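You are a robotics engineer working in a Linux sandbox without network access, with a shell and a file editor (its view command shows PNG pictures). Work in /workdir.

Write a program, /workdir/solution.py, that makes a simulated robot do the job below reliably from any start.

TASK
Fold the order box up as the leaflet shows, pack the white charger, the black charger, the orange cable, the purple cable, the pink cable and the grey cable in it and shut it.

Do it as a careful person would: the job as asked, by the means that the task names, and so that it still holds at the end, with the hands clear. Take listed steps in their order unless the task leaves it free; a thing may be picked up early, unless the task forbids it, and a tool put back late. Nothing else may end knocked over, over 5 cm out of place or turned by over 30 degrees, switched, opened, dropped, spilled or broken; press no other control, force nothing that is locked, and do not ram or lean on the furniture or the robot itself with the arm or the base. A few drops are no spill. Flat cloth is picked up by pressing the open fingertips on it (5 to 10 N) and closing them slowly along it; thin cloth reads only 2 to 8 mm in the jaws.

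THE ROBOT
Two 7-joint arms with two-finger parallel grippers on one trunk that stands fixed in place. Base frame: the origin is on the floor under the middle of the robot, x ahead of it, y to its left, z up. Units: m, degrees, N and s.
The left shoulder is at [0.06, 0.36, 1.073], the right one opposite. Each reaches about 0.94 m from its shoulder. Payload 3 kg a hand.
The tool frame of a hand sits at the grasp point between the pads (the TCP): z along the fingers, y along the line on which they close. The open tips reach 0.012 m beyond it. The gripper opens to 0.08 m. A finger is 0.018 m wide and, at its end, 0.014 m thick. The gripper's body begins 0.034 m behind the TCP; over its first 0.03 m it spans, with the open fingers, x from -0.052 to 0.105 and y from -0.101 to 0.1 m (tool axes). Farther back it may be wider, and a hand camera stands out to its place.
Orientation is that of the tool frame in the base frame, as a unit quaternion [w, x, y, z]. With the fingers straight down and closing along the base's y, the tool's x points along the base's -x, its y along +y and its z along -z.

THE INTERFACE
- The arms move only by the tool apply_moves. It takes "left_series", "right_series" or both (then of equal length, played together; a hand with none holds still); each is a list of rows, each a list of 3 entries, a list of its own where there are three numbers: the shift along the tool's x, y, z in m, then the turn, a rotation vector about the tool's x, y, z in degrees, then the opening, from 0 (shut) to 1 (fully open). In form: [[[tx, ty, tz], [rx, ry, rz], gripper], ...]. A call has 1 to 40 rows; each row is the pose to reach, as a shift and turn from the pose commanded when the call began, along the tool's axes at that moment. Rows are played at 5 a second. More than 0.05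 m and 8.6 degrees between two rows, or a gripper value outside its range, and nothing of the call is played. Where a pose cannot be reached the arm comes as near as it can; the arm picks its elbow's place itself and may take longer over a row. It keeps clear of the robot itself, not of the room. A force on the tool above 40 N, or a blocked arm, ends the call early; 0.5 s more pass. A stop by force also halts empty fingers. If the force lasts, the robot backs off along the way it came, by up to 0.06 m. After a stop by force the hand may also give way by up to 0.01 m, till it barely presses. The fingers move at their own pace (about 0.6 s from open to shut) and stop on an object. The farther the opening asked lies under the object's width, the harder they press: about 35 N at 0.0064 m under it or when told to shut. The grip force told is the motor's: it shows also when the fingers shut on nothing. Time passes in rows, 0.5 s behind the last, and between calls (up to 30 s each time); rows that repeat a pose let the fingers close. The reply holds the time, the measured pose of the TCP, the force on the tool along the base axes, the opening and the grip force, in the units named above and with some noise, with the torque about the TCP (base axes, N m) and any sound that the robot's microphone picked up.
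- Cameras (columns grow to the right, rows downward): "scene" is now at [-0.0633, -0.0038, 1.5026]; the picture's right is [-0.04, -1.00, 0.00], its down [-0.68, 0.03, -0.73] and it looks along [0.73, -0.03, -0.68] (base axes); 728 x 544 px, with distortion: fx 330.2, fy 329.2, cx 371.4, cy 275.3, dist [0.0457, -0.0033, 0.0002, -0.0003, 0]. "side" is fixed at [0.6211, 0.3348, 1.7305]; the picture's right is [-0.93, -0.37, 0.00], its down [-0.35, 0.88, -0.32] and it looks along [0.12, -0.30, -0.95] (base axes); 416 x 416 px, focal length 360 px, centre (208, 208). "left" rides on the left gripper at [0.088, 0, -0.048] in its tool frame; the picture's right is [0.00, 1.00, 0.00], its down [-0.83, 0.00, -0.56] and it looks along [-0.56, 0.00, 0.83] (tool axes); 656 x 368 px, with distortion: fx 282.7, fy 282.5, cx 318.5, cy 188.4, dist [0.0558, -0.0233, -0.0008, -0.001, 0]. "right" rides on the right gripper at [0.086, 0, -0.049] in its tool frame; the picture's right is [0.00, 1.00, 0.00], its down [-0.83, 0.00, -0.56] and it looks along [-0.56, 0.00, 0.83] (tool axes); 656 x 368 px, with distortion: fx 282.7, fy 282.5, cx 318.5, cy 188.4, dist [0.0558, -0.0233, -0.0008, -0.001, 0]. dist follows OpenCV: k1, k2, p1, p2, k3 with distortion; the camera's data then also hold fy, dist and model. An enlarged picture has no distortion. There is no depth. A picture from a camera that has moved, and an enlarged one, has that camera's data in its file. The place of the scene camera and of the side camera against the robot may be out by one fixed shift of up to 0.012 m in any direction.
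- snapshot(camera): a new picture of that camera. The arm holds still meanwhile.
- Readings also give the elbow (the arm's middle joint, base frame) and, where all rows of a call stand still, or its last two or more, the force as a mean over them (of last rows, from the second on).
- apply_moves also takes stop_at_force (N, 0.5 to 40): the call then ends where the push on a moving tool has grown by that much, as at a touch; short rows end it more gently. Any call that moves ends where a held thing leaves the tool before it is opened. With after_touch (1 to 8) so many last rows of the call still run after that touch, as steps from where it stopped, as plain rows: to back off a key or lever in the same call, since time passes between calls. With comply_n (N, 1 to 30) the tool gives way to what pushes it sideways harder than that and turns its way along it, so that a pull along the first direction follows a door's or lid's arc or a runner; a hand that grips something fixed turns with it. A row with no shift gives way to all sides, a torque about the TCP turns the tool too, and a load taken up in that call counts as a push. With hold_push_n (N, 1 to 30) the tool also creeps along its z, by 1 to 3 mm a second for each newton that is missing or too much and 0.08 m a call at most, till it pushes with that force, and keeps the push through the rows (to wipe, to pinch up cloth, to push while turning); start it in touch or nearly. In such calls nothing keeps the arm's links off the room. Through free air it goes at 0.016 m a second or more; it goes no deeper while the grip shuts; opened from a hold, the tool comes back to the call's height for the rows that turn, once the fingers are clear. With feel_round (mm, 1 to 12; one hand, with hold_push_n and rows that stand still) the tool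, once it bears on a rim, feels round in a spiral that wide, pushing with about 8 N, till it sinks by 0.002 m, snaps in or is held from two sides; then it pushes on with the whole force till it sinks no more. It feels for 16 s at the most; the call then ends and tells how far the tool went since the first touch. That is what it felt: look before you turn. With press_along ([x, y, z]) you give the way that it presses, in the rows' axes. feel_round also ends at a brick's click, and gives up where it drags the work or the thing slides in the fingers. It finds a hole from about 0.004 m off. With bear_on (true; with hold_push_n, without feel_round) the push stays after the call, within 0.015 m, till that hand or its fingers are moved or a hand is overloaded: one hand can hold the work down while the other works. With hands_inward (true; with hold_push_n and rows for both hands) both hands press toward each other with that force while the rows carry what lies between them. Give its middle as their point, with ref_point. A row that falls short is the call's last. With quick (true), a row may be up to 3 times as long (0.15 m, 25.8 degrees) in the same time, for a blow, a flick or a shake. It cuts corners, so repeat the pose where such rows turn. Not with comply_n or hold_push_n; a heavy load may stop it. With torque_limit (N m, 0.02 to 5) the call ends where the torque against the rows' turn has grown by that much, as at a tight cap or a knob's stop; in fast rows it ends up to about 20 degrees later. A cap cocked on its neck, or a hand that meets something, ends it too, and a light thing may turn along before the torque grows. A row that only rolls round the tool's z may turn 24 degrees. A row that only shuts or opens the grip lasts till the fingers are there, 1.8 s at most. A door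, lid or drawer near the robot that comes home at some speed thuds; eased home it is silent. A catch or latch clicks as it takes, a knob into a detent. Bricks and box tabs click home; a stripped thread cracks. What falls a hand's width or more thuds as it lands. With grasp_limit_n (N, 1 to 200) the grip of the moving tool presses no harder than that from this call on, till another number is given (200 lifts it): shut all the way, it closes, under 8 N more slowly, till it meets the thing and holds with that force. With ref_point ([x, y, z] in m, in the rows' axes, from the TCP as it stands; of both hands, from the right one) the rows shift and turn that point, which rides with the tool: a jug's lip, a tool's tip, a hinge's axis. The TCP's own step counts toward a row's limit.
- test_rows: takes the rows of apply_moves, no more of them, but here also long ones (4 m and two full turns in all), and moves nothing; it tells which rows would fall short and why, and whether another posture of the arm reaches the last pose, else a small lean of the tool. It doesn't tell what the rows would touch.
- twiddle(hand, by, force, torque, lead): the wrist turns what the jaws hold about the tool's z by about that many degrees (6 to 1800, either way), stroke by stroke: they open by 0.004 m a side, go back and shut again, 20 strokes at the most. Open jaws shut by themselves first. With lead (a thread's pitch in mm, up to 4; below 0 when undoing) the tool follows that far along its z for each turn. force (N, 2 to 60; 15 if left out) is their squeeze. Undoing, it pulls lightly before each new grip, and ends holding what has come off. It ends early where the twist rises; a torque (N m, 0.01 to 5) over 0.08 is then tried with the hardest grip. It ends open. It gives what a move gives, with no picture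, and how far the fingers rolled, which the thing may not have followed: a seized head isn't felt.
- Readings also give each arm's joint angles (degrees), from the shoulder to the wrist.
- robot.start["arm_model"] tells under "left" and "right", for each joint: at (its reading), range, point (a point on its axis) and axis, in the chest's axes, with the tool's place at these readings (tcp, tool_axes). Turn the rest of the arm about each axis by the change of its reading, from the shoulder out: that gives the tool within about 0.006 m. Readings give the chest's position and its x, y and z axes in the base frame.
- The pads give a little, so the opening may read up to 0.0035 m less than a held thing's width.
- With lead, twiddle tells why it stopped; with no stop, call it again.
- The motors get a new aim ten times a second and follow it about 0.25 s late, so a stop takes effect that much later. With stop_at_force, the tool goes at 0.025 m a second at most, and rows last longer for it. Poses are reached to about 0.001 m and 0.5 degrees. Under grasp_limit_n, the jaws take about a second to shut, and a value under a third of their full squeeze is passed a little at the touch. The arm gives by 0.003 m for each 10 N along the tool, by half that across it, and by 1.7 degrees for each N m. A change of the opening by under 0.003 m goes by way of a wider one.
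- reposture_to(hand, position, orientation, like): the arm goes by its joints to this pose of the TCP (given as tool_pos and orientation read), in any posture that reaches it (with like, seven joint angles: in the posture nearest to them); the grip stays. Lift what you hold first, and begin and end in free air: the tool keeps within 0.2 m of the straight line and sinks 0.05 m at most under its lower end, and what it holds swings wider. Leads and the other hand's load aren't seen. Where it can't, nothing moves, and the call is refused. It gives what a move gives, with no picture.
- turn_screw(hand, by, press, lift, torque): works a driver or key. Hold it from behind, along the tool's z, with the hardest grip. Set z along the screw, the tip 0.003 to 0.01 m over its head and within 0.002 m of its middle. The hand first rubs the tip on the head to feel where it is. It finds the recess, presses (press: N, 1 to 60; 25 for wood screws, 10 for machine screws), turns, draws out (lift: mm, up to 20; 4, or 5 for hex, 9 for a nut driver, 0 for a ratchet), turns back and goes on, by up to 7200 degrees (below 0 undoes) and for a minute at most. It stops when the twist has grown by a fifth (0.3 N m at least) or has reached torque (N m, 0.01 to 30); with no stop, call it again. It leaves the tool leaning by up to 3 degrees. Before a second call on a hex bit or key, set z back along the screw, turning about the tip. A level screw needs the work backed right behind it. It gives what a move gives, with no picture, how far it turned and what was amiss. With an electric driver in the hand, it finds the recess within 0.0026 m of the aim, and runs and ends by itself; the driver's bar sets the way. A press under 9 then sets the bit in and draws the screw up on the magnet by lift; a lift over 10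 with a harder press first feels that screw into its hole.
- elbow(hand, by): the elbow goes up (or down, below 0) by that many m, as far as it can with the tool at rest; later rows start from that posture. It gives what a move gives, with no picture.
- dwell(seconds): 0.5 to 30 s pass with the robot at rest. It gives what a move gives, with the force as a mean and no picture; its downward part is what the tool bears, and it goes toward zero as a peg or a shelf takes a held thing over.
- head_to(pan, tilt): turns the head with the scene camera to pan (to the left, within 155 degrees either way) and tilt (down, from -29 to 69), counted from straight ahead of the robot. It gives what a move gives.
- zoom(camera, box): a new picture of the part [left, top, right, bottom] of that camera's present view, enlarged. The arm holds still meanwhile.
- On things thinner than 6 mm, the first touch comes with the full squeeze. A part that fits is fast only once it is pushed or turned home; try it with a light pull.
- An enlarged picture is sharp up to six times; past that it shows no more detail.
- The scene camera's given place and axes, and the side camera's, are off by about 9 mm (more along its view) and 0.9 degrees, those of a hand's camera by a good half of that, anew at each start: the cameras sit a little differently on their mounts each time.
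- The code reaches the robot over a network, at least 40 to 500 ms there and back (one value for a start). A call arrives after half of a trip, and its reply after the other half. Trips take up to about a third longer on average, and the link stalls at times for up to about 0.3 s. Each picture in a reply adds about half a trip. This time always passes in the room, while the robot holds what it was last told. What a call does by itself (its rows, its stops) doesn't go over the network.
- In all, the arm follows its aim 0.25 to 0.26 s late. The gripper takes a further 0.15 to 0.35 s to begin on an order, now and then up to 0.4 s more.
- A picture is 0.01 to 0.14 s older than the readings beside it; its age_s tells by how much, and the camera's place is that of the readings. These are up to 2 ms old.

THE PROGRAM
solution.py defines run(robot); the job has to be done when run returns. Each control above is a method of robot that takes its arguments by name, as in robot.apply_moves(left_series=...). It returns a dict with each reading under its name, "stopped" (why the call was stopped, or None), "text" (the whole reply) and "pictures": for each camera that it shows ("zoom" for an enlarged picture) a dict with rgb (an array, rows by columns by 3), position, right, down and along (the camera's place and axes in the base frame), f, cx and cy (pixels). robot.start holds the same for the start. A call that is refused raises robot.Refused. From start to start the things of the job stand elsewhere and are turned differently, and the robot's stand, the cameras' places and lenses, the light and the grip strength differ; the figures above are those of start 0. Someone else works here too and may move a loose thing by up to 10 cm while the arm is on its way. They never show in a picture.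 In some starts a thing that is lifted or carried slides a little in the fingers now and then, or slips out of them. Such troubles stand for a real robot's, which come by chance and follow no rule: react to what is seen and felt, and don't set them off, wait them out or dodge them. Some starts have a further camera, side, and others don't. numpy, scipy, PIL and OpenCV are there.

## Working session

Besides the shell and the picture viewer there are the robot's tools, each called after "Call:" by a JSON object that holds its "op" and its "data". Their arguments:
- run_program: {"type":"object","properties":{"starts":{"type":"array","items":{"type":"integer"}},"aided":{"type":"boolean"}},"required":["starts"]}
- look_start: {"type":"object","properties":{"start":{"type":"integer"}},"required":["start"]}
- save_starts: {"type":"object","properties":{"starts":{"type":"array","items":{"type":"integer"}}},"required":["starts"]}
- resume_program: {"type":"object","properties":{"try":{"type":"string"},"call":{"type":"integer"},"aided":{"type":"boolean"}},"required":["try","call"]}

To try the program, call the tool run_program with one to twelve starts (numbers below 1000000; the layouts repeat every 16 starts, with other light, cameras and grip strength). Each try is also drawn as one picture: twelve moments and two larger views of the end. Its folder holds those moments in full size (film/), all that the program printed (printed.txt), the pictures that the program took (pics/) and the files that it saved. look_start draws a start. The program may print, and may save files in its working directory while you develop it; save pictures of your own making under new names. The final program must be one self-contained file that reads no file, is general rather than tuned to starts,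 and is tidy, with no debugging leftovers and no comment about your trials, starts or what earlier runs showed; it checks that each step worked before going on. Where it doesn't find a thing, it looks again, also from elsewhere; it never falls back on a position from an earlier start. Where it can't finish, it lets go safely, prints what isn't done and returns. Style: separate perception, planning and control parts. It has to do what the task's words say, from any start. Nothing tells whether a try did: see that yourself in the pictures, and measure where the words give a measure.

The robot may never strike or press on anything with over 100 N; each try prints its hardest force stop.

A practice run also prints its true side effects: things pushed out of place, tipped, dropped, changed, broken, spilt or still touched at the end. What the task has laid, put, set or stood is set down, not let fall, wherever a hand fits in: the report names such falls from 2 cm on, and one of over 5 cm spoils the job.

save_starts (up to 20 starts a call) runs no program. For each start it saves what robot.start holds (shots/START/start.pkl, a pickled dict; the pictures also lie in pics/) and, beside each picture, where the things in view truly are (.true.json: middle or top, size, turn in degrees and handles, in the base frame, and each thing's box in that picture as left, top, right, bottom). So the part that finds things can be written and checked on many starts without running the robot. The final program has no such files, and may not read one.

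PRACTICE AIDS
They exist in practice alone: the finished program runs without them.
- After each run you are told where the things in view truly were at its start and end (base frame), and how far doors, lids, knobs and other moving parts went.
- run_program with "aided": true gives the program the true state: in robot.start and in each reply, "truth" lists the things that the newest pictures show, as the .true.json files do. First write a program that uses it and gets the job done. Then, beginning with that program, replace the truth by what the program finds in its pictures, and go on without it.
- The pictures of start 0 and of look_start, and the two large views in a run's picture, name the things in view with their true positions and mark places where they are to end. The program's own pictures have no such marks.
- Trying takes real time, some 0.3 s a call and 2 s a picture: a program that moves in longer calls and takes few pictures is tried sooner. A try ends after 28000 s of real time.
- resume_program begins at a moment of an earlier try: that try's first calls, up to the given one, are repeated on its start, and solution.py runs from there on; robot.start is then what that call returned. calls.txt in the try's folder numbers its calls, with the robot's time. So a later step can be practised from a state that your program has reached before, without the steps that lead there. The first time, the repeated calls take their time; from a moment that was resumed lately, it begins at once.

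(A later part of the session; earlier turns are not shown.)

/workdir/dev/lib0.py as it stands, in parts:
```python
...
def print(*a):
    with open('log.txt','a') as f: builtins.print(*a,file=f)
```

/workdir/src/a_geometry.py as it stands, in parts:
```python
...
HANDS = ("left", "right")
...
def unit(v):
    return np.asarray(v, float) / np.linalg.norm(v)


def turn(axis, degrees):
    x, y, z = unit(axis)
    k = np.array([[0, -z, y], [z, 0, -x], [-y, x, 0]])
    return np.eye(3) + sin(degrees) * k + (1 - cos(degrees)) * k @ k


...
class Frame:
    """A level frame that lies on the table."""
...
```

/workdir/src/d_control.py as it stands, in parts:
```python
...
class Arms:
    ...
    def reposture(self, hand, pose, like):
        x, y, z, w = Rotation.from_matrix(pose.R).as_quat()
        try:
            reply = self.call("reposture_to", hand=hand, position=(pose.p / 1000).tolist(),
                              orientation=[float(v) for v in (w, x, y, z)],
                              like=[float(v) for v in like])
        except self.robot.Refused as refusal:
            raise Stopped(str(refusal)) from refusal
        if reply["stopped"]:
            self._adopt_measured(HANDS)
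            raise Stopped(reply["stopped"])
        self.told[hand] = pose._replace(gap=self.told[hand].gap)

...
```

View /tmp/a.png

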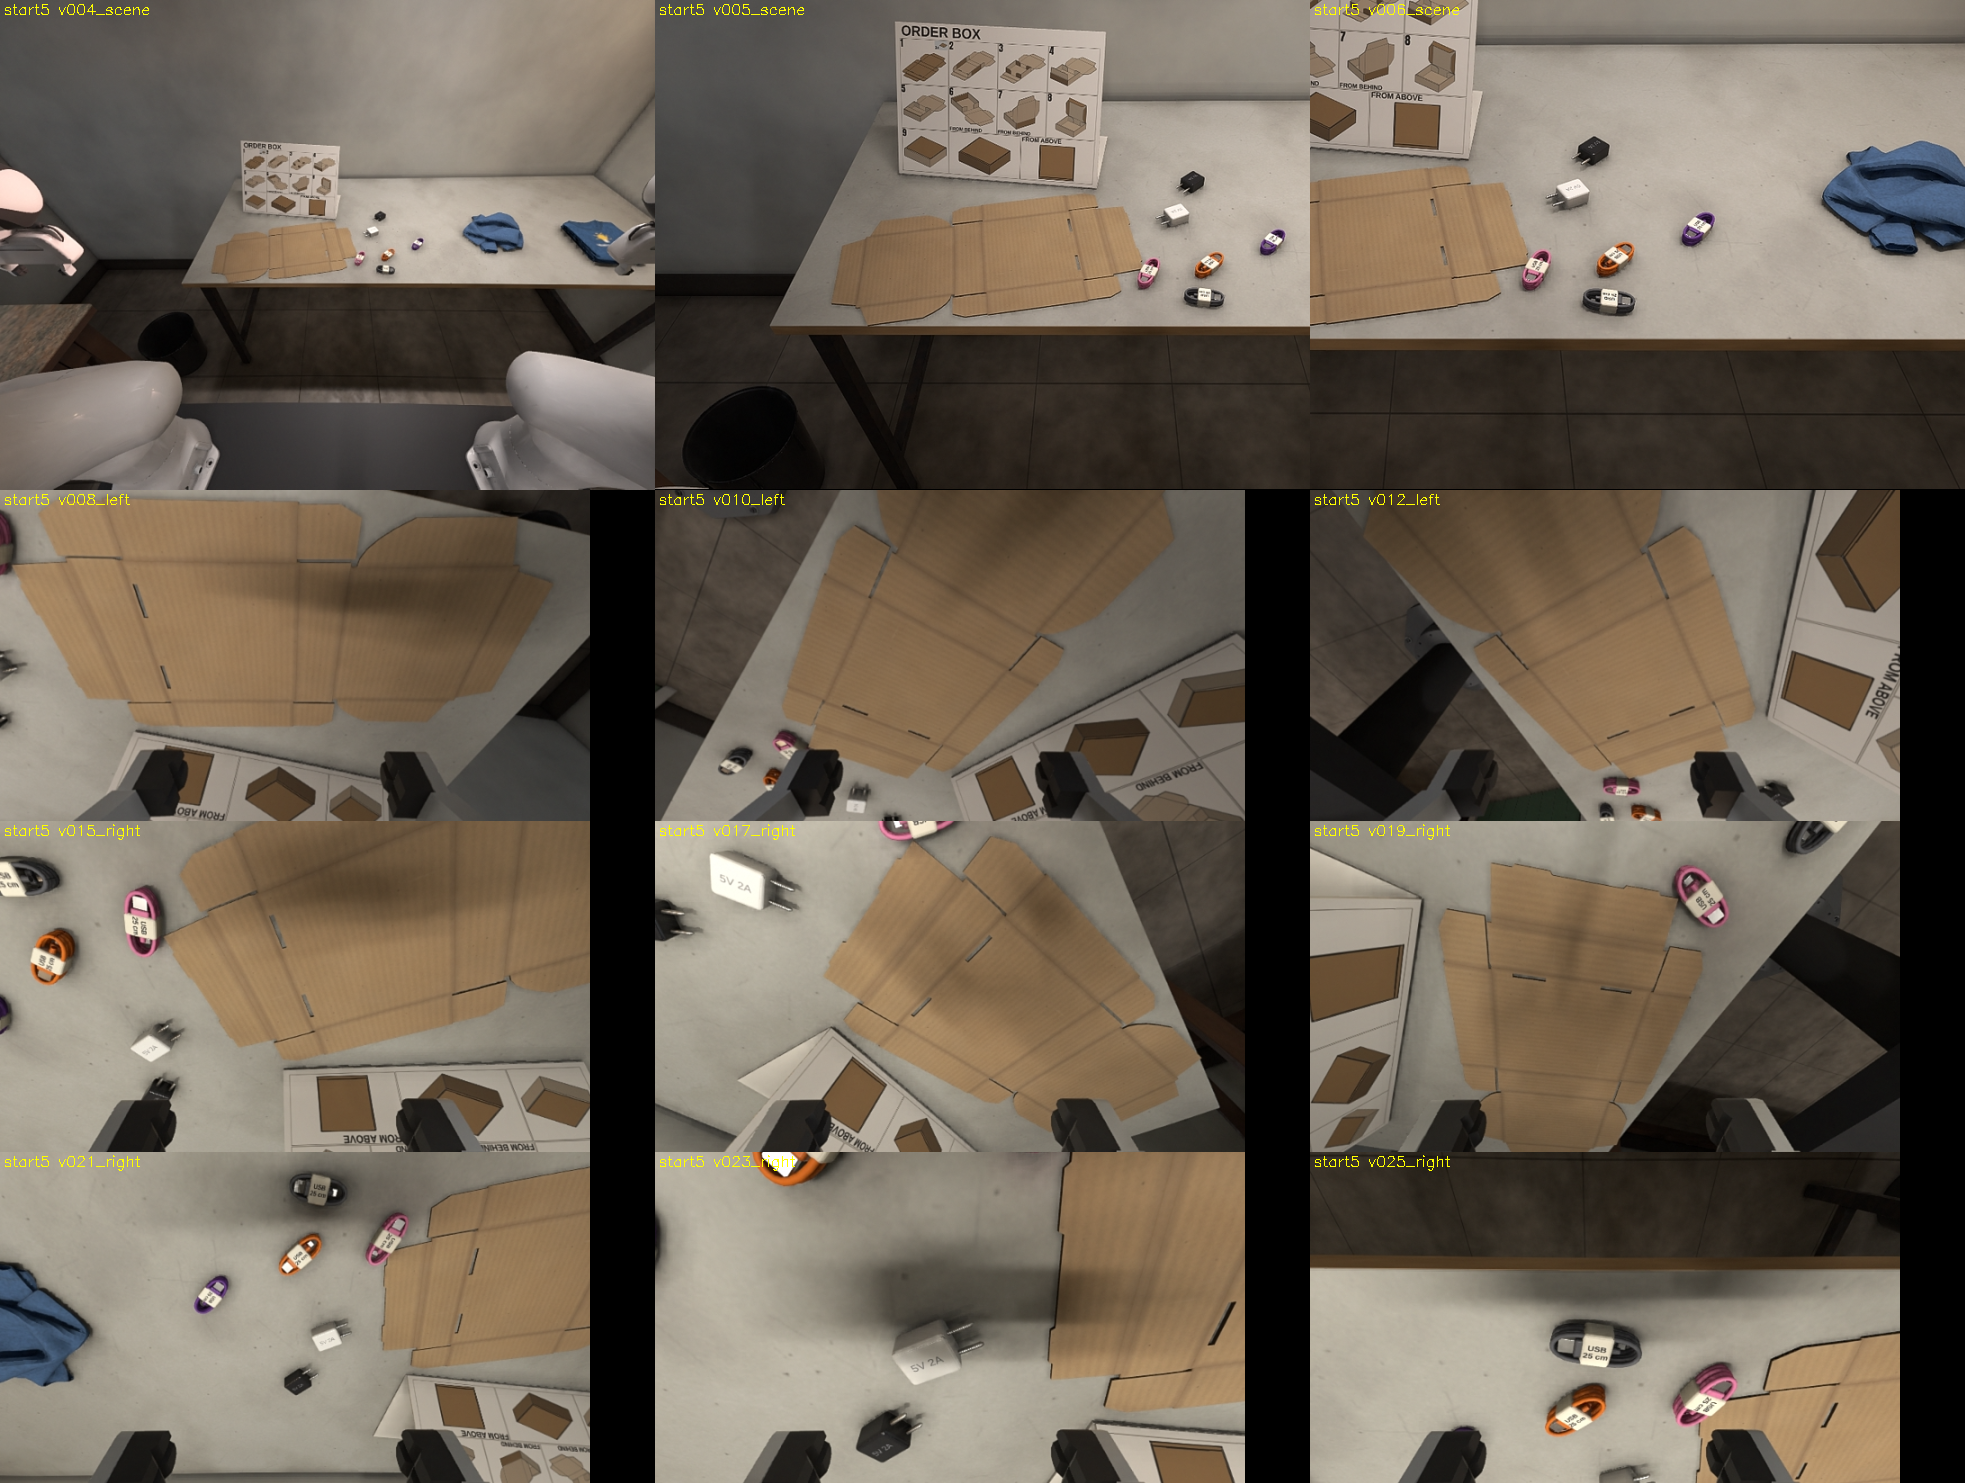

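```bash
cd /workdir; cat > src/b1_model.py <<'E'
# ======================================================================================
# The things of the job
# ======================================================================================

CARD = 3.0
WALL = 50.0
HALF_X, HALF_Y = 91.5, 86.5
EAR_Y = 83.3
LID_LENGTH, LID_HALF = 163.5, 87.0
FLAP_LENGTH = 42.0
SIGNS = (-1, 1)

Panel = namedtuple("Panel", "parent hinge outward outline")


def make_panels():
    """The panels of the flat blank, each after the one it hangs on."""
    panels = {}

    def add(name, parent, outward, outline):
        points = np.array(outline, float)
        hinge = np.r_[points[0], CARD / 2]
        if cv2.contourArea(points.astype(np.float32), oriented=True) < 0:
            points = points[::-1]
        panels[name] = Panel(parent, hinge, outward, points)

    def strip(half, start, end):
        return [(-half, start), (half, start), (half, end), (-half, end)]

    add("base", None, Y, strip(HALF_X, -HALF_Y, HALF_Y))
    add("front", "base", -Y, strip(93, -HALF_Y, -136.5))
    add("rim", "front", -Y, strip(89, -136.5, -143.5))
    add("inner", "rim", -Y, strip(89, -143.5, -190.5))
    add("back", "base", Y, strip(HALF_X, HALF_Y, 136.5))
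    add("lid", "back", Y, strip(LID_HALF, 136.5, 300))
    add("flap", "lid", Y, [(-82, 300), (82, 300), (82, 323), (70, 342), (-70, 342), (-82, 323)])
    for sx in SIGNS:
        add(("tab", sx), "inner", -Y, np.add(strip(17.5, -190.5, -194), (sx * 49.5, 0)))
        add(("side", sx), "base", sx * X, np.multiply(
            [(HALF_X, -EAR_Y), (141.5, -EAR_Y), (141.5, EAR_Y), (HALF_X, EAR_Y)], (sx, 1)))
        add(("wing", sx), "lid", sx * X, np.multiply(
            [(LID_HALF, 143), (104, 149), (120, 167), (129, 191), (129, 277), (LID_HALF, 292)],
            (sx, 1)))
        for sy in SIGNS:
            add(("ear", sx, sy), ("side", sx), sy * Y, np.multiply(
                [(94, EAR_Y), (139.5, EAR_Y), (139.5, 124), (130, 141), (94, 141)], (sx, sy)))
    return panels


PANELS = make_panels()


class Box(namedtuple("Box", "frame folds")):
    """Where the box is, and by how much each panel is folded up."""

    def folded(self, folds):
        return Box(self.frame, {**self.folds, **folds})

    def placements(self):
        """For each panel the turn and the shift from the flat blank to the base frame."""
        placed = {None: (self.frame.R, self.frame.origin)}
        for name, panel in PANELS.items():
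            R, t = placed[panel.parent]
            if self.folds.get(name):
                fold = turn(np.cross(panel.outward, Z), self.folds[name])
                R, t = R @ fold, R @ (panel.hinge - fold @ panel.hinge) + t
            placed[name] = (R, t)
        return placed


def both(kind, angle):
    return {(kind, sx): angle for sx in SIGNS}


Kind = namedtuple("Kind", "length width height corner prongs")
CHARGER = Kind(length=42.0, width=34.0, height=24.0, corner=3.0, prongs=17.0)
CABLE = Kind(length=66.0, width=27.0, height=18.0, corner=13.0, prongs=0.0)
GOODS = {"white charger": CHARGER, "black charger": CHARGER, "orange cable": CABLE,
         "purple cable": CABLE, "pink cable": CABLE, "grey cable": CABLE}


E
cat > src/b2_perception.py <<'E'
# ======================================================================================
# Perception: pictures
# ======================================================================================

class View:
    """A picture with its camera. `mount` is the camera's error: a shift and a turn."""

    def __init__(self, camera, picture, mount):
        self.camera = camera
        self.picture = picture
        self.rgb = np.asarray(picture["rgb"], np.float32)
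        self.mount_at(mount)

    def mount_at(self, mount):
        axes = np.array([self.picture[k] for k in ("right", "down", "along")], float)
        self.mount = np.array(mount, float)
        self.position = np.array(self.picture["position"]) * 1000 + self.mount[:3] @ axes
        self.axes = Rotation.from_rotvec(np.radians(self.mount[3:])).as_matrix() @ axes

    def project(self, points):
        seen = (np.asarray(points) - self.position) @ self.axes.T
        x, y = (np.clip(seen[..., i] / np.maximum(seen[..., 2], 1.0), -8, 8) for i in (0, 1))
        k1, k2, p1, p2, k3 = self.picture.get("dist", np.zeros(5))
        r = np.minimum(x * x + y * y, 2.2)
        radial = 1 + r * (k1 + r * (k2 + r * k3))
        u = x * radial + 2 * p1 * x * y + p2 * (r + 2 * x * x)
        v = y * radial + 2 * p2 * x * y + p1 * (r + 2 * y * y)
        f = self.picture["f"]
        return np.stack([f * u + self.picture["cx"] - 0.5,
                         self.picture.get("fy", f) * v + self.picture["cy"] - 0.5], axis=-1)

    def shows(self, pixels, border=2):
        rows, columns = self.rgb.shape[:2]
        if self.camera in HANDS:
            rows = 0.77 * rows    # the fingers fill the rest
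        u, v = pixels[..., 0], pixels[..., 1]
        return (u > border) & (u < columns - 1 - border) & (v > border) & (v < rows - border)

    def read(self, image, pixels):
        pixels = pixels.astype(np.float32)
        return cv2.remap(image, pixels[..., 0], pixels[..., 1], cv2.INTER_LINEAR,
                         borderMode=cv2.BORDER_REPLICATE)

    def balance(self, height):
        """Takes the colour cast out, with the table as grey, and marks what is card."""
        pixels = self.project(Plan((560, 860), (-420, 420), 6.0).points(height))
        colours = self.read(cv2.blur(self.rgb, (3, 3)), pixels)[self.shows(pixels)]
        if len(colours) < 50:
            colours = self.rgb[::6, ::6].reshape(-1, 3)
        colours = colours[colours[:, 1] >= 0.7 * np.percentile(colours[:, 1], 80)] + 1
        colours = colours[colours[:, 2] >= np.percentile(colours[:, 2], 88)]
        grey = np.median(colours, axis=0)
        self.colour = self.rgb / grey.astype(np.float32)
        self.tan = self.colour[..., 0] - self.colour[..., 2]
        red, green, blue = cv2.split(cv2.GaussianBlur(self.colour, (0, 0), 1.0))
        warmth = (red - blue) / (red + 0.02)
        yellow = (green - blue) / np.maximum(red - blue, 0.02)
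        self.card = ((warmth > 0.22) & (warmth < 0.66) & (red - blue > 0.085)
                     & (yellow > 0.3) & (yellow < 0.85)).astype(np.float32)


class Plan:
    """A grid over a part of the table. Its rows run along y and its columns along x."""

    def __init__(self, x_range, y_range, cell):
        self.corner = np.array([x_range[0], y_range[0]], float)
        self.cell = cell
        self.xy = np.stack(np.meshgrid(np.arange(*x_range, cell), np.arange(*y_range, cell)), -1)

    def points(self, height):
        return np.dstack([self.xy, np.full(self.xy.shape[:2], height)])

    def of(self, view, image, height, unseen=0.0):
        """The image as it would look from above if all of it lay at that height."""
        pixels = view.project(self.points(height))
        flat = view.read(image, pixels)
        flat[~view.shows(pixels)] = unseen
        return flat

    def mask(self, outlines):
        return fill([(o - self.corner) / self.cell for o in outlines], self.xy.shape[:2])


def fill(outlines, shape):
    mask = np.zeros(shape, np.uint8)
    for outline in outlines:
        hull = cv2.convexHull(np.round(np.asarray(outline) * 8).astype(np.int32))
        cv2.fillConvexPoly(mask, hull, 1, shift=3)
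    return mask


def disc(radius):
    size = 2 * int(round(radius)) + 1
    return cv2.getStructuringElement(cv2.MORPH_ELLIPSE, (size, size))


def shadow(view, points, height):
    """Where the rays from the camera through the points meet a level plane."""
    rays = points - view.position
    return (view.position + rays * (height - view.position[2]) / rays[:, 2:])[:, :2]


# ======================================================================================
# Perception: the box
# ======================================================================================

def faces(view, box):
    """For each panel its placement and the level of the face that the camera sees."""
    for name, (R, t) in box.placements().items():
        if name is not None:
            yield name, R, t, CARD if (view.position - t) @ R[:, 2] > CARD / 2 else 0.0


def raised(points, level):
    return np.c_[points, np.full(len(points), level)]


def face_outlines(view, box):
    return [raised(PANELS[name].outline, level) @ R.T + t for name, R, t, level in faces(view, box)]


def meets_box(view, box, points):
    """Tells which rays from the camera through the points meet a panel."""
    met = np.zeros(len(points), bool)
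    for name, R, t, level in faces(view, box):
        eye, rays = (view.position - t) @ R, (points - view.position) @ R
        spots = eye[:2] + rays[:, :2] * (level - eye[2]) / (rays[:, 2:] + 1e-9)
        outline = PANELS[name].outline
        inside = np.ones(len(points), bool)
        for a, b in zip(outline, np.roll(outline, -1, axis=0)):
            inside &= (spots - a) @ unit([b[1] - a[1], a[0] - b[0]]) < 1.6
        met |= inside
    return met


class Rim:
    """Points on the box's outline in one view, matched to the edges in the picture."""

    def __init__(self, view, box, reach):
        self.view = view
        names, flat, along, out = [], [], [], []
        for index, (name, R, t, level) in enumerate(faces(view, box)):
            outline = raised(PANELS[name].outline, level)
            if abs(unit(R @ outline.mean(0) + t - view.position) @ R[:, 2]) < 0.15:
                continue
            for a, b in zip(outline, np.roll(outline, -1, axis=0)):
                for s in np.arange(3.0, np.linalg.norm(b - a) - 2.5, 5.0):
                    names.append(index)
                    flat.append(a + unit(b - a) * s)
                along += [R @ unit(b - a)] * (len(flat) - len(along))
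                out += [R @ np.cross(unit(b - a), Z)] * (len(flat) - len(out))
        self.panel, self.flat = np.array(names), np.array(flat)
        points = self.points(box)
        side = np.cross(along, points - view.position)
        side *= (np.sign(np.sum(side * out, 1)) / np.linalg.norm(side, axis=1))[:, None]
        pixels = view.project(points)
        self.across = view.project(points + side) - pixels    # pixels for each mm
        self._keep(view.shows(pixels, 5) & ~meets_box(view, box, points + 2.5 * side)
                   & ~meets_box(view, box, points + 7 * side))
        self.expected = len(self.flat)
        self.edge = view.project(self.points(box))
        if self.expected:
            self._match(reach)

    def points(self, box):
        placed = box.placements()
        R, t = (np.array([placed[name][i] for name in PANELS])[self.panel] for i in (0, 1))
        return np.einsum("nij,nj->ni", R, self.flat) + t

    def misses(self, box):
        """How far each point lies from its edge, in mm."""
        offset = self.view.project(self.points(box)) - self.edge
        return np.sum(offset * self.across, 1) / np.sum(self.across ** 2, 1)

    def _keep(self, chosen):
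        self.panel, self.flat = self.panel[chosen], self.flat[chosen]
        self.across = self.across[chosen]

    def _match(self, reach):
        view, rows = self.view, np.arange(self.expected)
        scale = np.linalg.norm(self.across, axis=1, keepdims=True)
        span = np.clip(reach * scale, 2.5, 45.0)
        steps = np.arange(-2 * int(span.max()) - 10, 2 * int(span.max()) + 11) / 2
        pixels = self.edge[:, None] + steps[:, None] * (self.across / scale)[:, None]
        tan = view.read(cv2.GaussianBlur(view.tan, (0, 0), 0.9), pixels)
        inner, outer = np.roll(tan, 6, 1), np.roll(tan, -7, 1)
        drop = (np.roll(tan, 2, 1) - np.roll(tan, -2, 1))
        fits = ((np.roll(view.read(view.card, pixels), 6, 1) > 0.5) & (outer < 0.5 * inner)
                & (abs(steps) <= span) & view.shows(pixels)
                & (drop >= np.roll(drop, 1, 1)) & (drop > np.roll(drop, -1, 1)))
        best = np.argmax(np.where(fits, drop * (1 - 0.4 * abs(steps) / span), -1), 1)
        before, at, after = (drop[rows, best + k] for k in (-1, 0, 1))
        fine = 0.25 * (before - after) / np.minimum(before - 2 * at + after, -1e-6)
        found = fits[rows, best]
        self.edge = (self.edge + (steps[best] + fine)[:, None] * self.across / scale)[found]
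        self._keep(found)


def fit_box(views, box, hinges=(), cameras=(), place=True, height=False, reach=12.0):
    """Fits the box's outline to the pictures.

    Free are the box's place, the height of the table, the named hinges and the mounts
    of the named cameras. Gives the box and the share of its outline that was found.
    """
    spread = np.array([30.0 * place] * 2 + [30.0 * height, 10.0 * place] + [15.0] * len(hinges)
                      + [12.0, 12.0, 12.0, 1.0, 1.0, 1.0] * len(cameras))
    free = np.flatnonzero(spread)
    start, mounts = box, [view.mount for view in views]

    def apply(values):
        for view, mount in zip(views, mounts):
            if view.camera in cameras:
                first = 4 + len(hinges) + 6 * cameras.index(view.camera)
                view.mount_at(mount + values[first:first + 6])
        frame = Frame(*(start.frame.origin + values[:3]), start.frame.yaw + values[3])
        return Box(frame, start.folds).folded(
            {name: start.folds.get(name, 0.0) + v for name, v in zip(hinges, values[4:])})

    def misses(values):
        moved = apply(values)
        return np.concatenate([rim.misses(moved) for rim in rims])

    values = np.zeros(len(spread))
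    for span in np.r_[reach, np.geomspace(reach, 3.0, 4)]:
        box = apply(values)
        rims = [Rim(view, box, span) for view in views]
        miss = misses(values)
        if len(miss) < 15:
            return box, 0.0
        slopes = np.stack([(misses(values + 0.05 * np.eye(len(values))[i]) - miss) / 0.05
                           for i in free], axis=1)
        prior, change = np.diag(2.0 / spread[free] ** 2), np.zeros(len(free))
        for tolerance in np.geomspace(span, max(span / 6, 0.8), 8):
            weighted = slopes.T / (1 + ((miss + slopes @ change) / tolerance) ** 2) ** 2
            change = -np.linalg.solve(weighted @ slopes + prior,
                                      weighted @ miss + prior @ values[free])
        values[free] += change
    found = np.sum(abs(misses(values)) < 2.0) / sum(rim.expected for rim in rims)
    return apply(values), float(found)


def search_box(view, box, yaws):
    """Looks for the box, folded as it is, all over the table."""
    height = box.frame.origin[2]
    plan, patch = Plan((330, 1000), (-520, 760), 5.0), Plan((-380, 385), (-380, 385), 5.0)
    evidence = plan.of(view, view.card - 0.4, height)
    allowed = (abs(plan.xy[..., 0] - 700) < 200) & (abs(plan.xy[..., 1] - 100) < 400)
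    best, found = -np.inf, box
    for yaw in yaws:
        turned = box._replace(frame=Frame(*box.frame.origin, yaw))
        shape = patch.mask([shadow(view, outline, height) - box.frame.xy
                            for outline in face_outlines(view, turned)])
        kernel = 2.0 * shape - cv2.dilate(shape, disc(3))
        score = np.where(allowed, cv2.filter2D(evidence, -1, kernel,
                                               borderType=cv2.BORDER_CONSTANT), -np.inf)
        if score.max() > best:
            best, at = score.max(), np.unravel_index(score.argmax(), score.shape)
            found = box._replace(frame=Frame(*plan.xy[at], height, yaw))
    return found


def likeliest(views, boxes):
    """The index of that shape of the box which best covers the card in the pictures."""
    scores = np.zeros(len(boxes))
    for view in views:
        rows, columns = view.card.shape
        evidence = (view.card - 0.5) * view.shows(np.dstack(np.meshgrid(range(columns), range(rows))))
        for i, box in enumerate(boxes):
            shape = fill([view.project(o) for o in face_outlines(view, box)], view.card.shape)
            scores[i] += evidence[shape > 0].sum()
    return int(np.argmax(scores))


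E
cat > dev/off.py <<'E'
import glob,pickle,time,sys
for f in sorted(glob.glob('/workdir/src/*.py')): exec(compile(open(f).read(),f,'exec'))
np.set_printoptions(precision=2,suppress=True,linewidth=220)
def load(f,mount=np.zeros(6),h=740):
    d=pickle.load(open(f,'rb')); d['pic']['rgb']=cv2.imdecode(d['pic']['rgb'],1)
    v=View(d['camera'],d['pic'],mount); v.balance(h); v.d=d; return v
def tframe(d,n='order box'):
    t=d['truth'][n]; return Frame(t['centre'][0]*1000,t['centre'][1]*1000,740,t['yaw'])
def draw(v,box,reach=3):
    im=np.clip(v.colour*190,0,255).astype(np.uint8)[:,:,::-1].copy()
    cs,_=cv2.findContours(v.card.astype(np.uint8),cv2.RETR_LIST,cv2.CHAIN_APPROX_NONE); cv2.drawContours(im,cs,-1,(255,128,0),1)
    for o in face_outlines(v,box): cv2.polylines(im,[np.round(v.project(o)*8).astype(np.int32)],True,(0,0,255),1,cv2.LINE_AA,3)
    for e in Rim(v,box,reach).edge: cv2.circle(im,tuple(int(x) for x in np.round(e)),1,(0,255,0),-1)
    return im
def mont(ims,cols,out='/tmp/a.png',scale=1):
    W=max(i.shape[1] for i in ims); rows=[]
    for k in range(0,len(ims),cols):
        H=max(i.shape[0] for i in ims[k:k+cols]); r=np.zeros((H,W*cols,3),np.uint8)
        for j,i in enumerate(ims[k:k+cols]): r[:i.shape[0],j*W:j*W+i.shape[1]]=i if i.ndim==3 else i[...,None]
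        rows.append(r)
    cv2.imwrite(out,cv2.resize(np.vstack(rows),None,fx=scale,fy=scale,interpolation=cv2.INTER_AREA))
E
cat > dev/t.py <<'E'
exec(open('dev/off.py').read())
for run in sorted(glob.glob('runs/04[34]*')):
    t0=time.time()
    V=[load(f,h=750) for f in sorted(glob.glob(run+'/v*.pkl'))]
    sc=V[2]; T=tframe(sc.d)
    b=search_box(sc,Box(Frame(700,100,750),{}),range(-60,61,4)); 
    b,q0=fit_box([sc],b,height=True); bs=b; t1=time.time()
    hv=V[4:10]
    b,q1=fit_box(hv,b,height=True,reach=30)
    b,q2=fit_box(hv,b,cameras=HANDS,height=True,reach=16); z=b.frame.origin[2]
    b,q3=fit_box(hv,Box(Frame(*b.frame.xy,740,b.frame.yaw),{}),cameras=HANDS,reach=10)
    for v in V[2:4]: v.mount_at(np.r_[v.axes@(b.frame.origin-bs.frame.origin),0,0,0])
    _,q4=fit_box(V[2:4],b,cameras=('scene',),place=False,reach=10)
    print(run[5:],bs.frame.origin-T.origin,f'{z:.0f}',b.frame.origin-T.origin,f'{b.frame.yaw-T.yaw:.1f}',np.array([q0,q1,q2,q3,q4]),hv[0].mount,hv[3].mount,sc.mount,f'{t1-t0:.1f} {time.time()-t1:.1f}')
    pickle.dump(dict(o=b.frame.origin,yaw=b.frame.yaw,left=hv[0].mount,right=hv[3].mount,scene=sc.mount),open(run+'/cal.pk','wb'))
mont([draw(v,b) for v in V[2:10]],3)
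E
python dev/t.py
```

```text
043_start0 [ 8.35 18.77  1.59] 746 [0.62 0.36 0.  ] 0.4 [0.86 0.37 0.94 0.94 0.92] [-0.52  7.05  4.4   0.15 -0.64  0.56] [ 0.67 -1.91 13.89 -0.37  0.1   0.71] [ 8.92 11.44 -5.55 -0.25 -0.47  0.13] 0.3 1.2
043_start1 [ 3.83  3.56 10.3 ] 747 [ 0.07 -1.2   0.  ] 0.8 [0.7  0.61 0.96 0.96 0.74] [-2.08 -5.45  7.96 -0.41 -0.29  0.15] [-2.06  1.42  1.3  -0.64 -0.07  0.53] [ 4.35 -0.7   2.25  0.46 -0.    0.62] 0.4 1.2
043_start2 [-0.96  0.51  2.69] 740 [ 0.61 -2.    0.  ] 0.5 [0.95 0.6  0.93 0.93 0.98] [-0.31 -3.86 -2.3   0.27  0.24  0.65] [-2.31  2.36  1.61 -0.15  0.02  0.71] [ 4.92 -2.93  2.65  0.2   0.1  -0.5 ] 0.3 1.2
043_start3 [ 7.79 -7.51  9.65] 739 [ 0.58 -1.7   0.  ] -0.0 [0.82 0.65 0.92 0.92 0.89] [-0.42 -1.46  1.6  -0.21  0.08  0.06] [-0.36 -0.55 -4.16 -0.28  0.55  0.97] [-3.89 -4.2  -0.51  0.8   0.08  0.22] 0.3 1.2
043_start4 [-13.94  25.58 -11.59] 738 [-0.43 -0.63  0.  ] -0.7 [0.8  0.41 0.83 0.83 0.97] [ 3.94  2.81  1.49 -0.08  0.28 -0.22] [ 4.15 -1.95 -6.65 -0.17 -0.21 -0.21] [10.66  0.31  1.81 -0.78 -0.78 -0.84] 0.3 1.3
043_start5 [-15.77 -22.84   1.34] 743 [-0.32 -0.98  0.  ] 0.3 [0.9  0.57 0.96 0.96 0.96] [ 0.68 -3.14 -5.9  -0.68 -0.    0.51] [ 0.11 -3.08  7.19 -0.5  -0.23  0.01] [-10.51  -7.25  15.77  -0.14   0.59  -0.05] 0.3 1.3
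043_start6 [ 18.82 -11.89  -4.27] 743 [-0.21  0.53  0.  ] -0.1 [0.92 0.72 0.97 0.97 0.94] [-1.25 -4.49  0.57  0.04 -0.65  0.34] [ 0.28  0.51  2.76 -0.47  0.24 -0.16] [ -2.58   9.44 -14.66  -0.08   0.53   0.72] 0.3 1.3
043_start7 [ -3.55  -9.52 -17.15] 743 [ 0.19 -0.14  0.  ] 0.3 [0.87 0.39 0.86 0.86 0.96] [ 1.71  0.71 12.73  0.23 -0.39  0.39] [-2.68  5.48  0.12 -0.   -0.09 -0.35] [-8.14 -1.9  -3.05 -0.64  0.07 -0.3 ] 0.3 1.3
```

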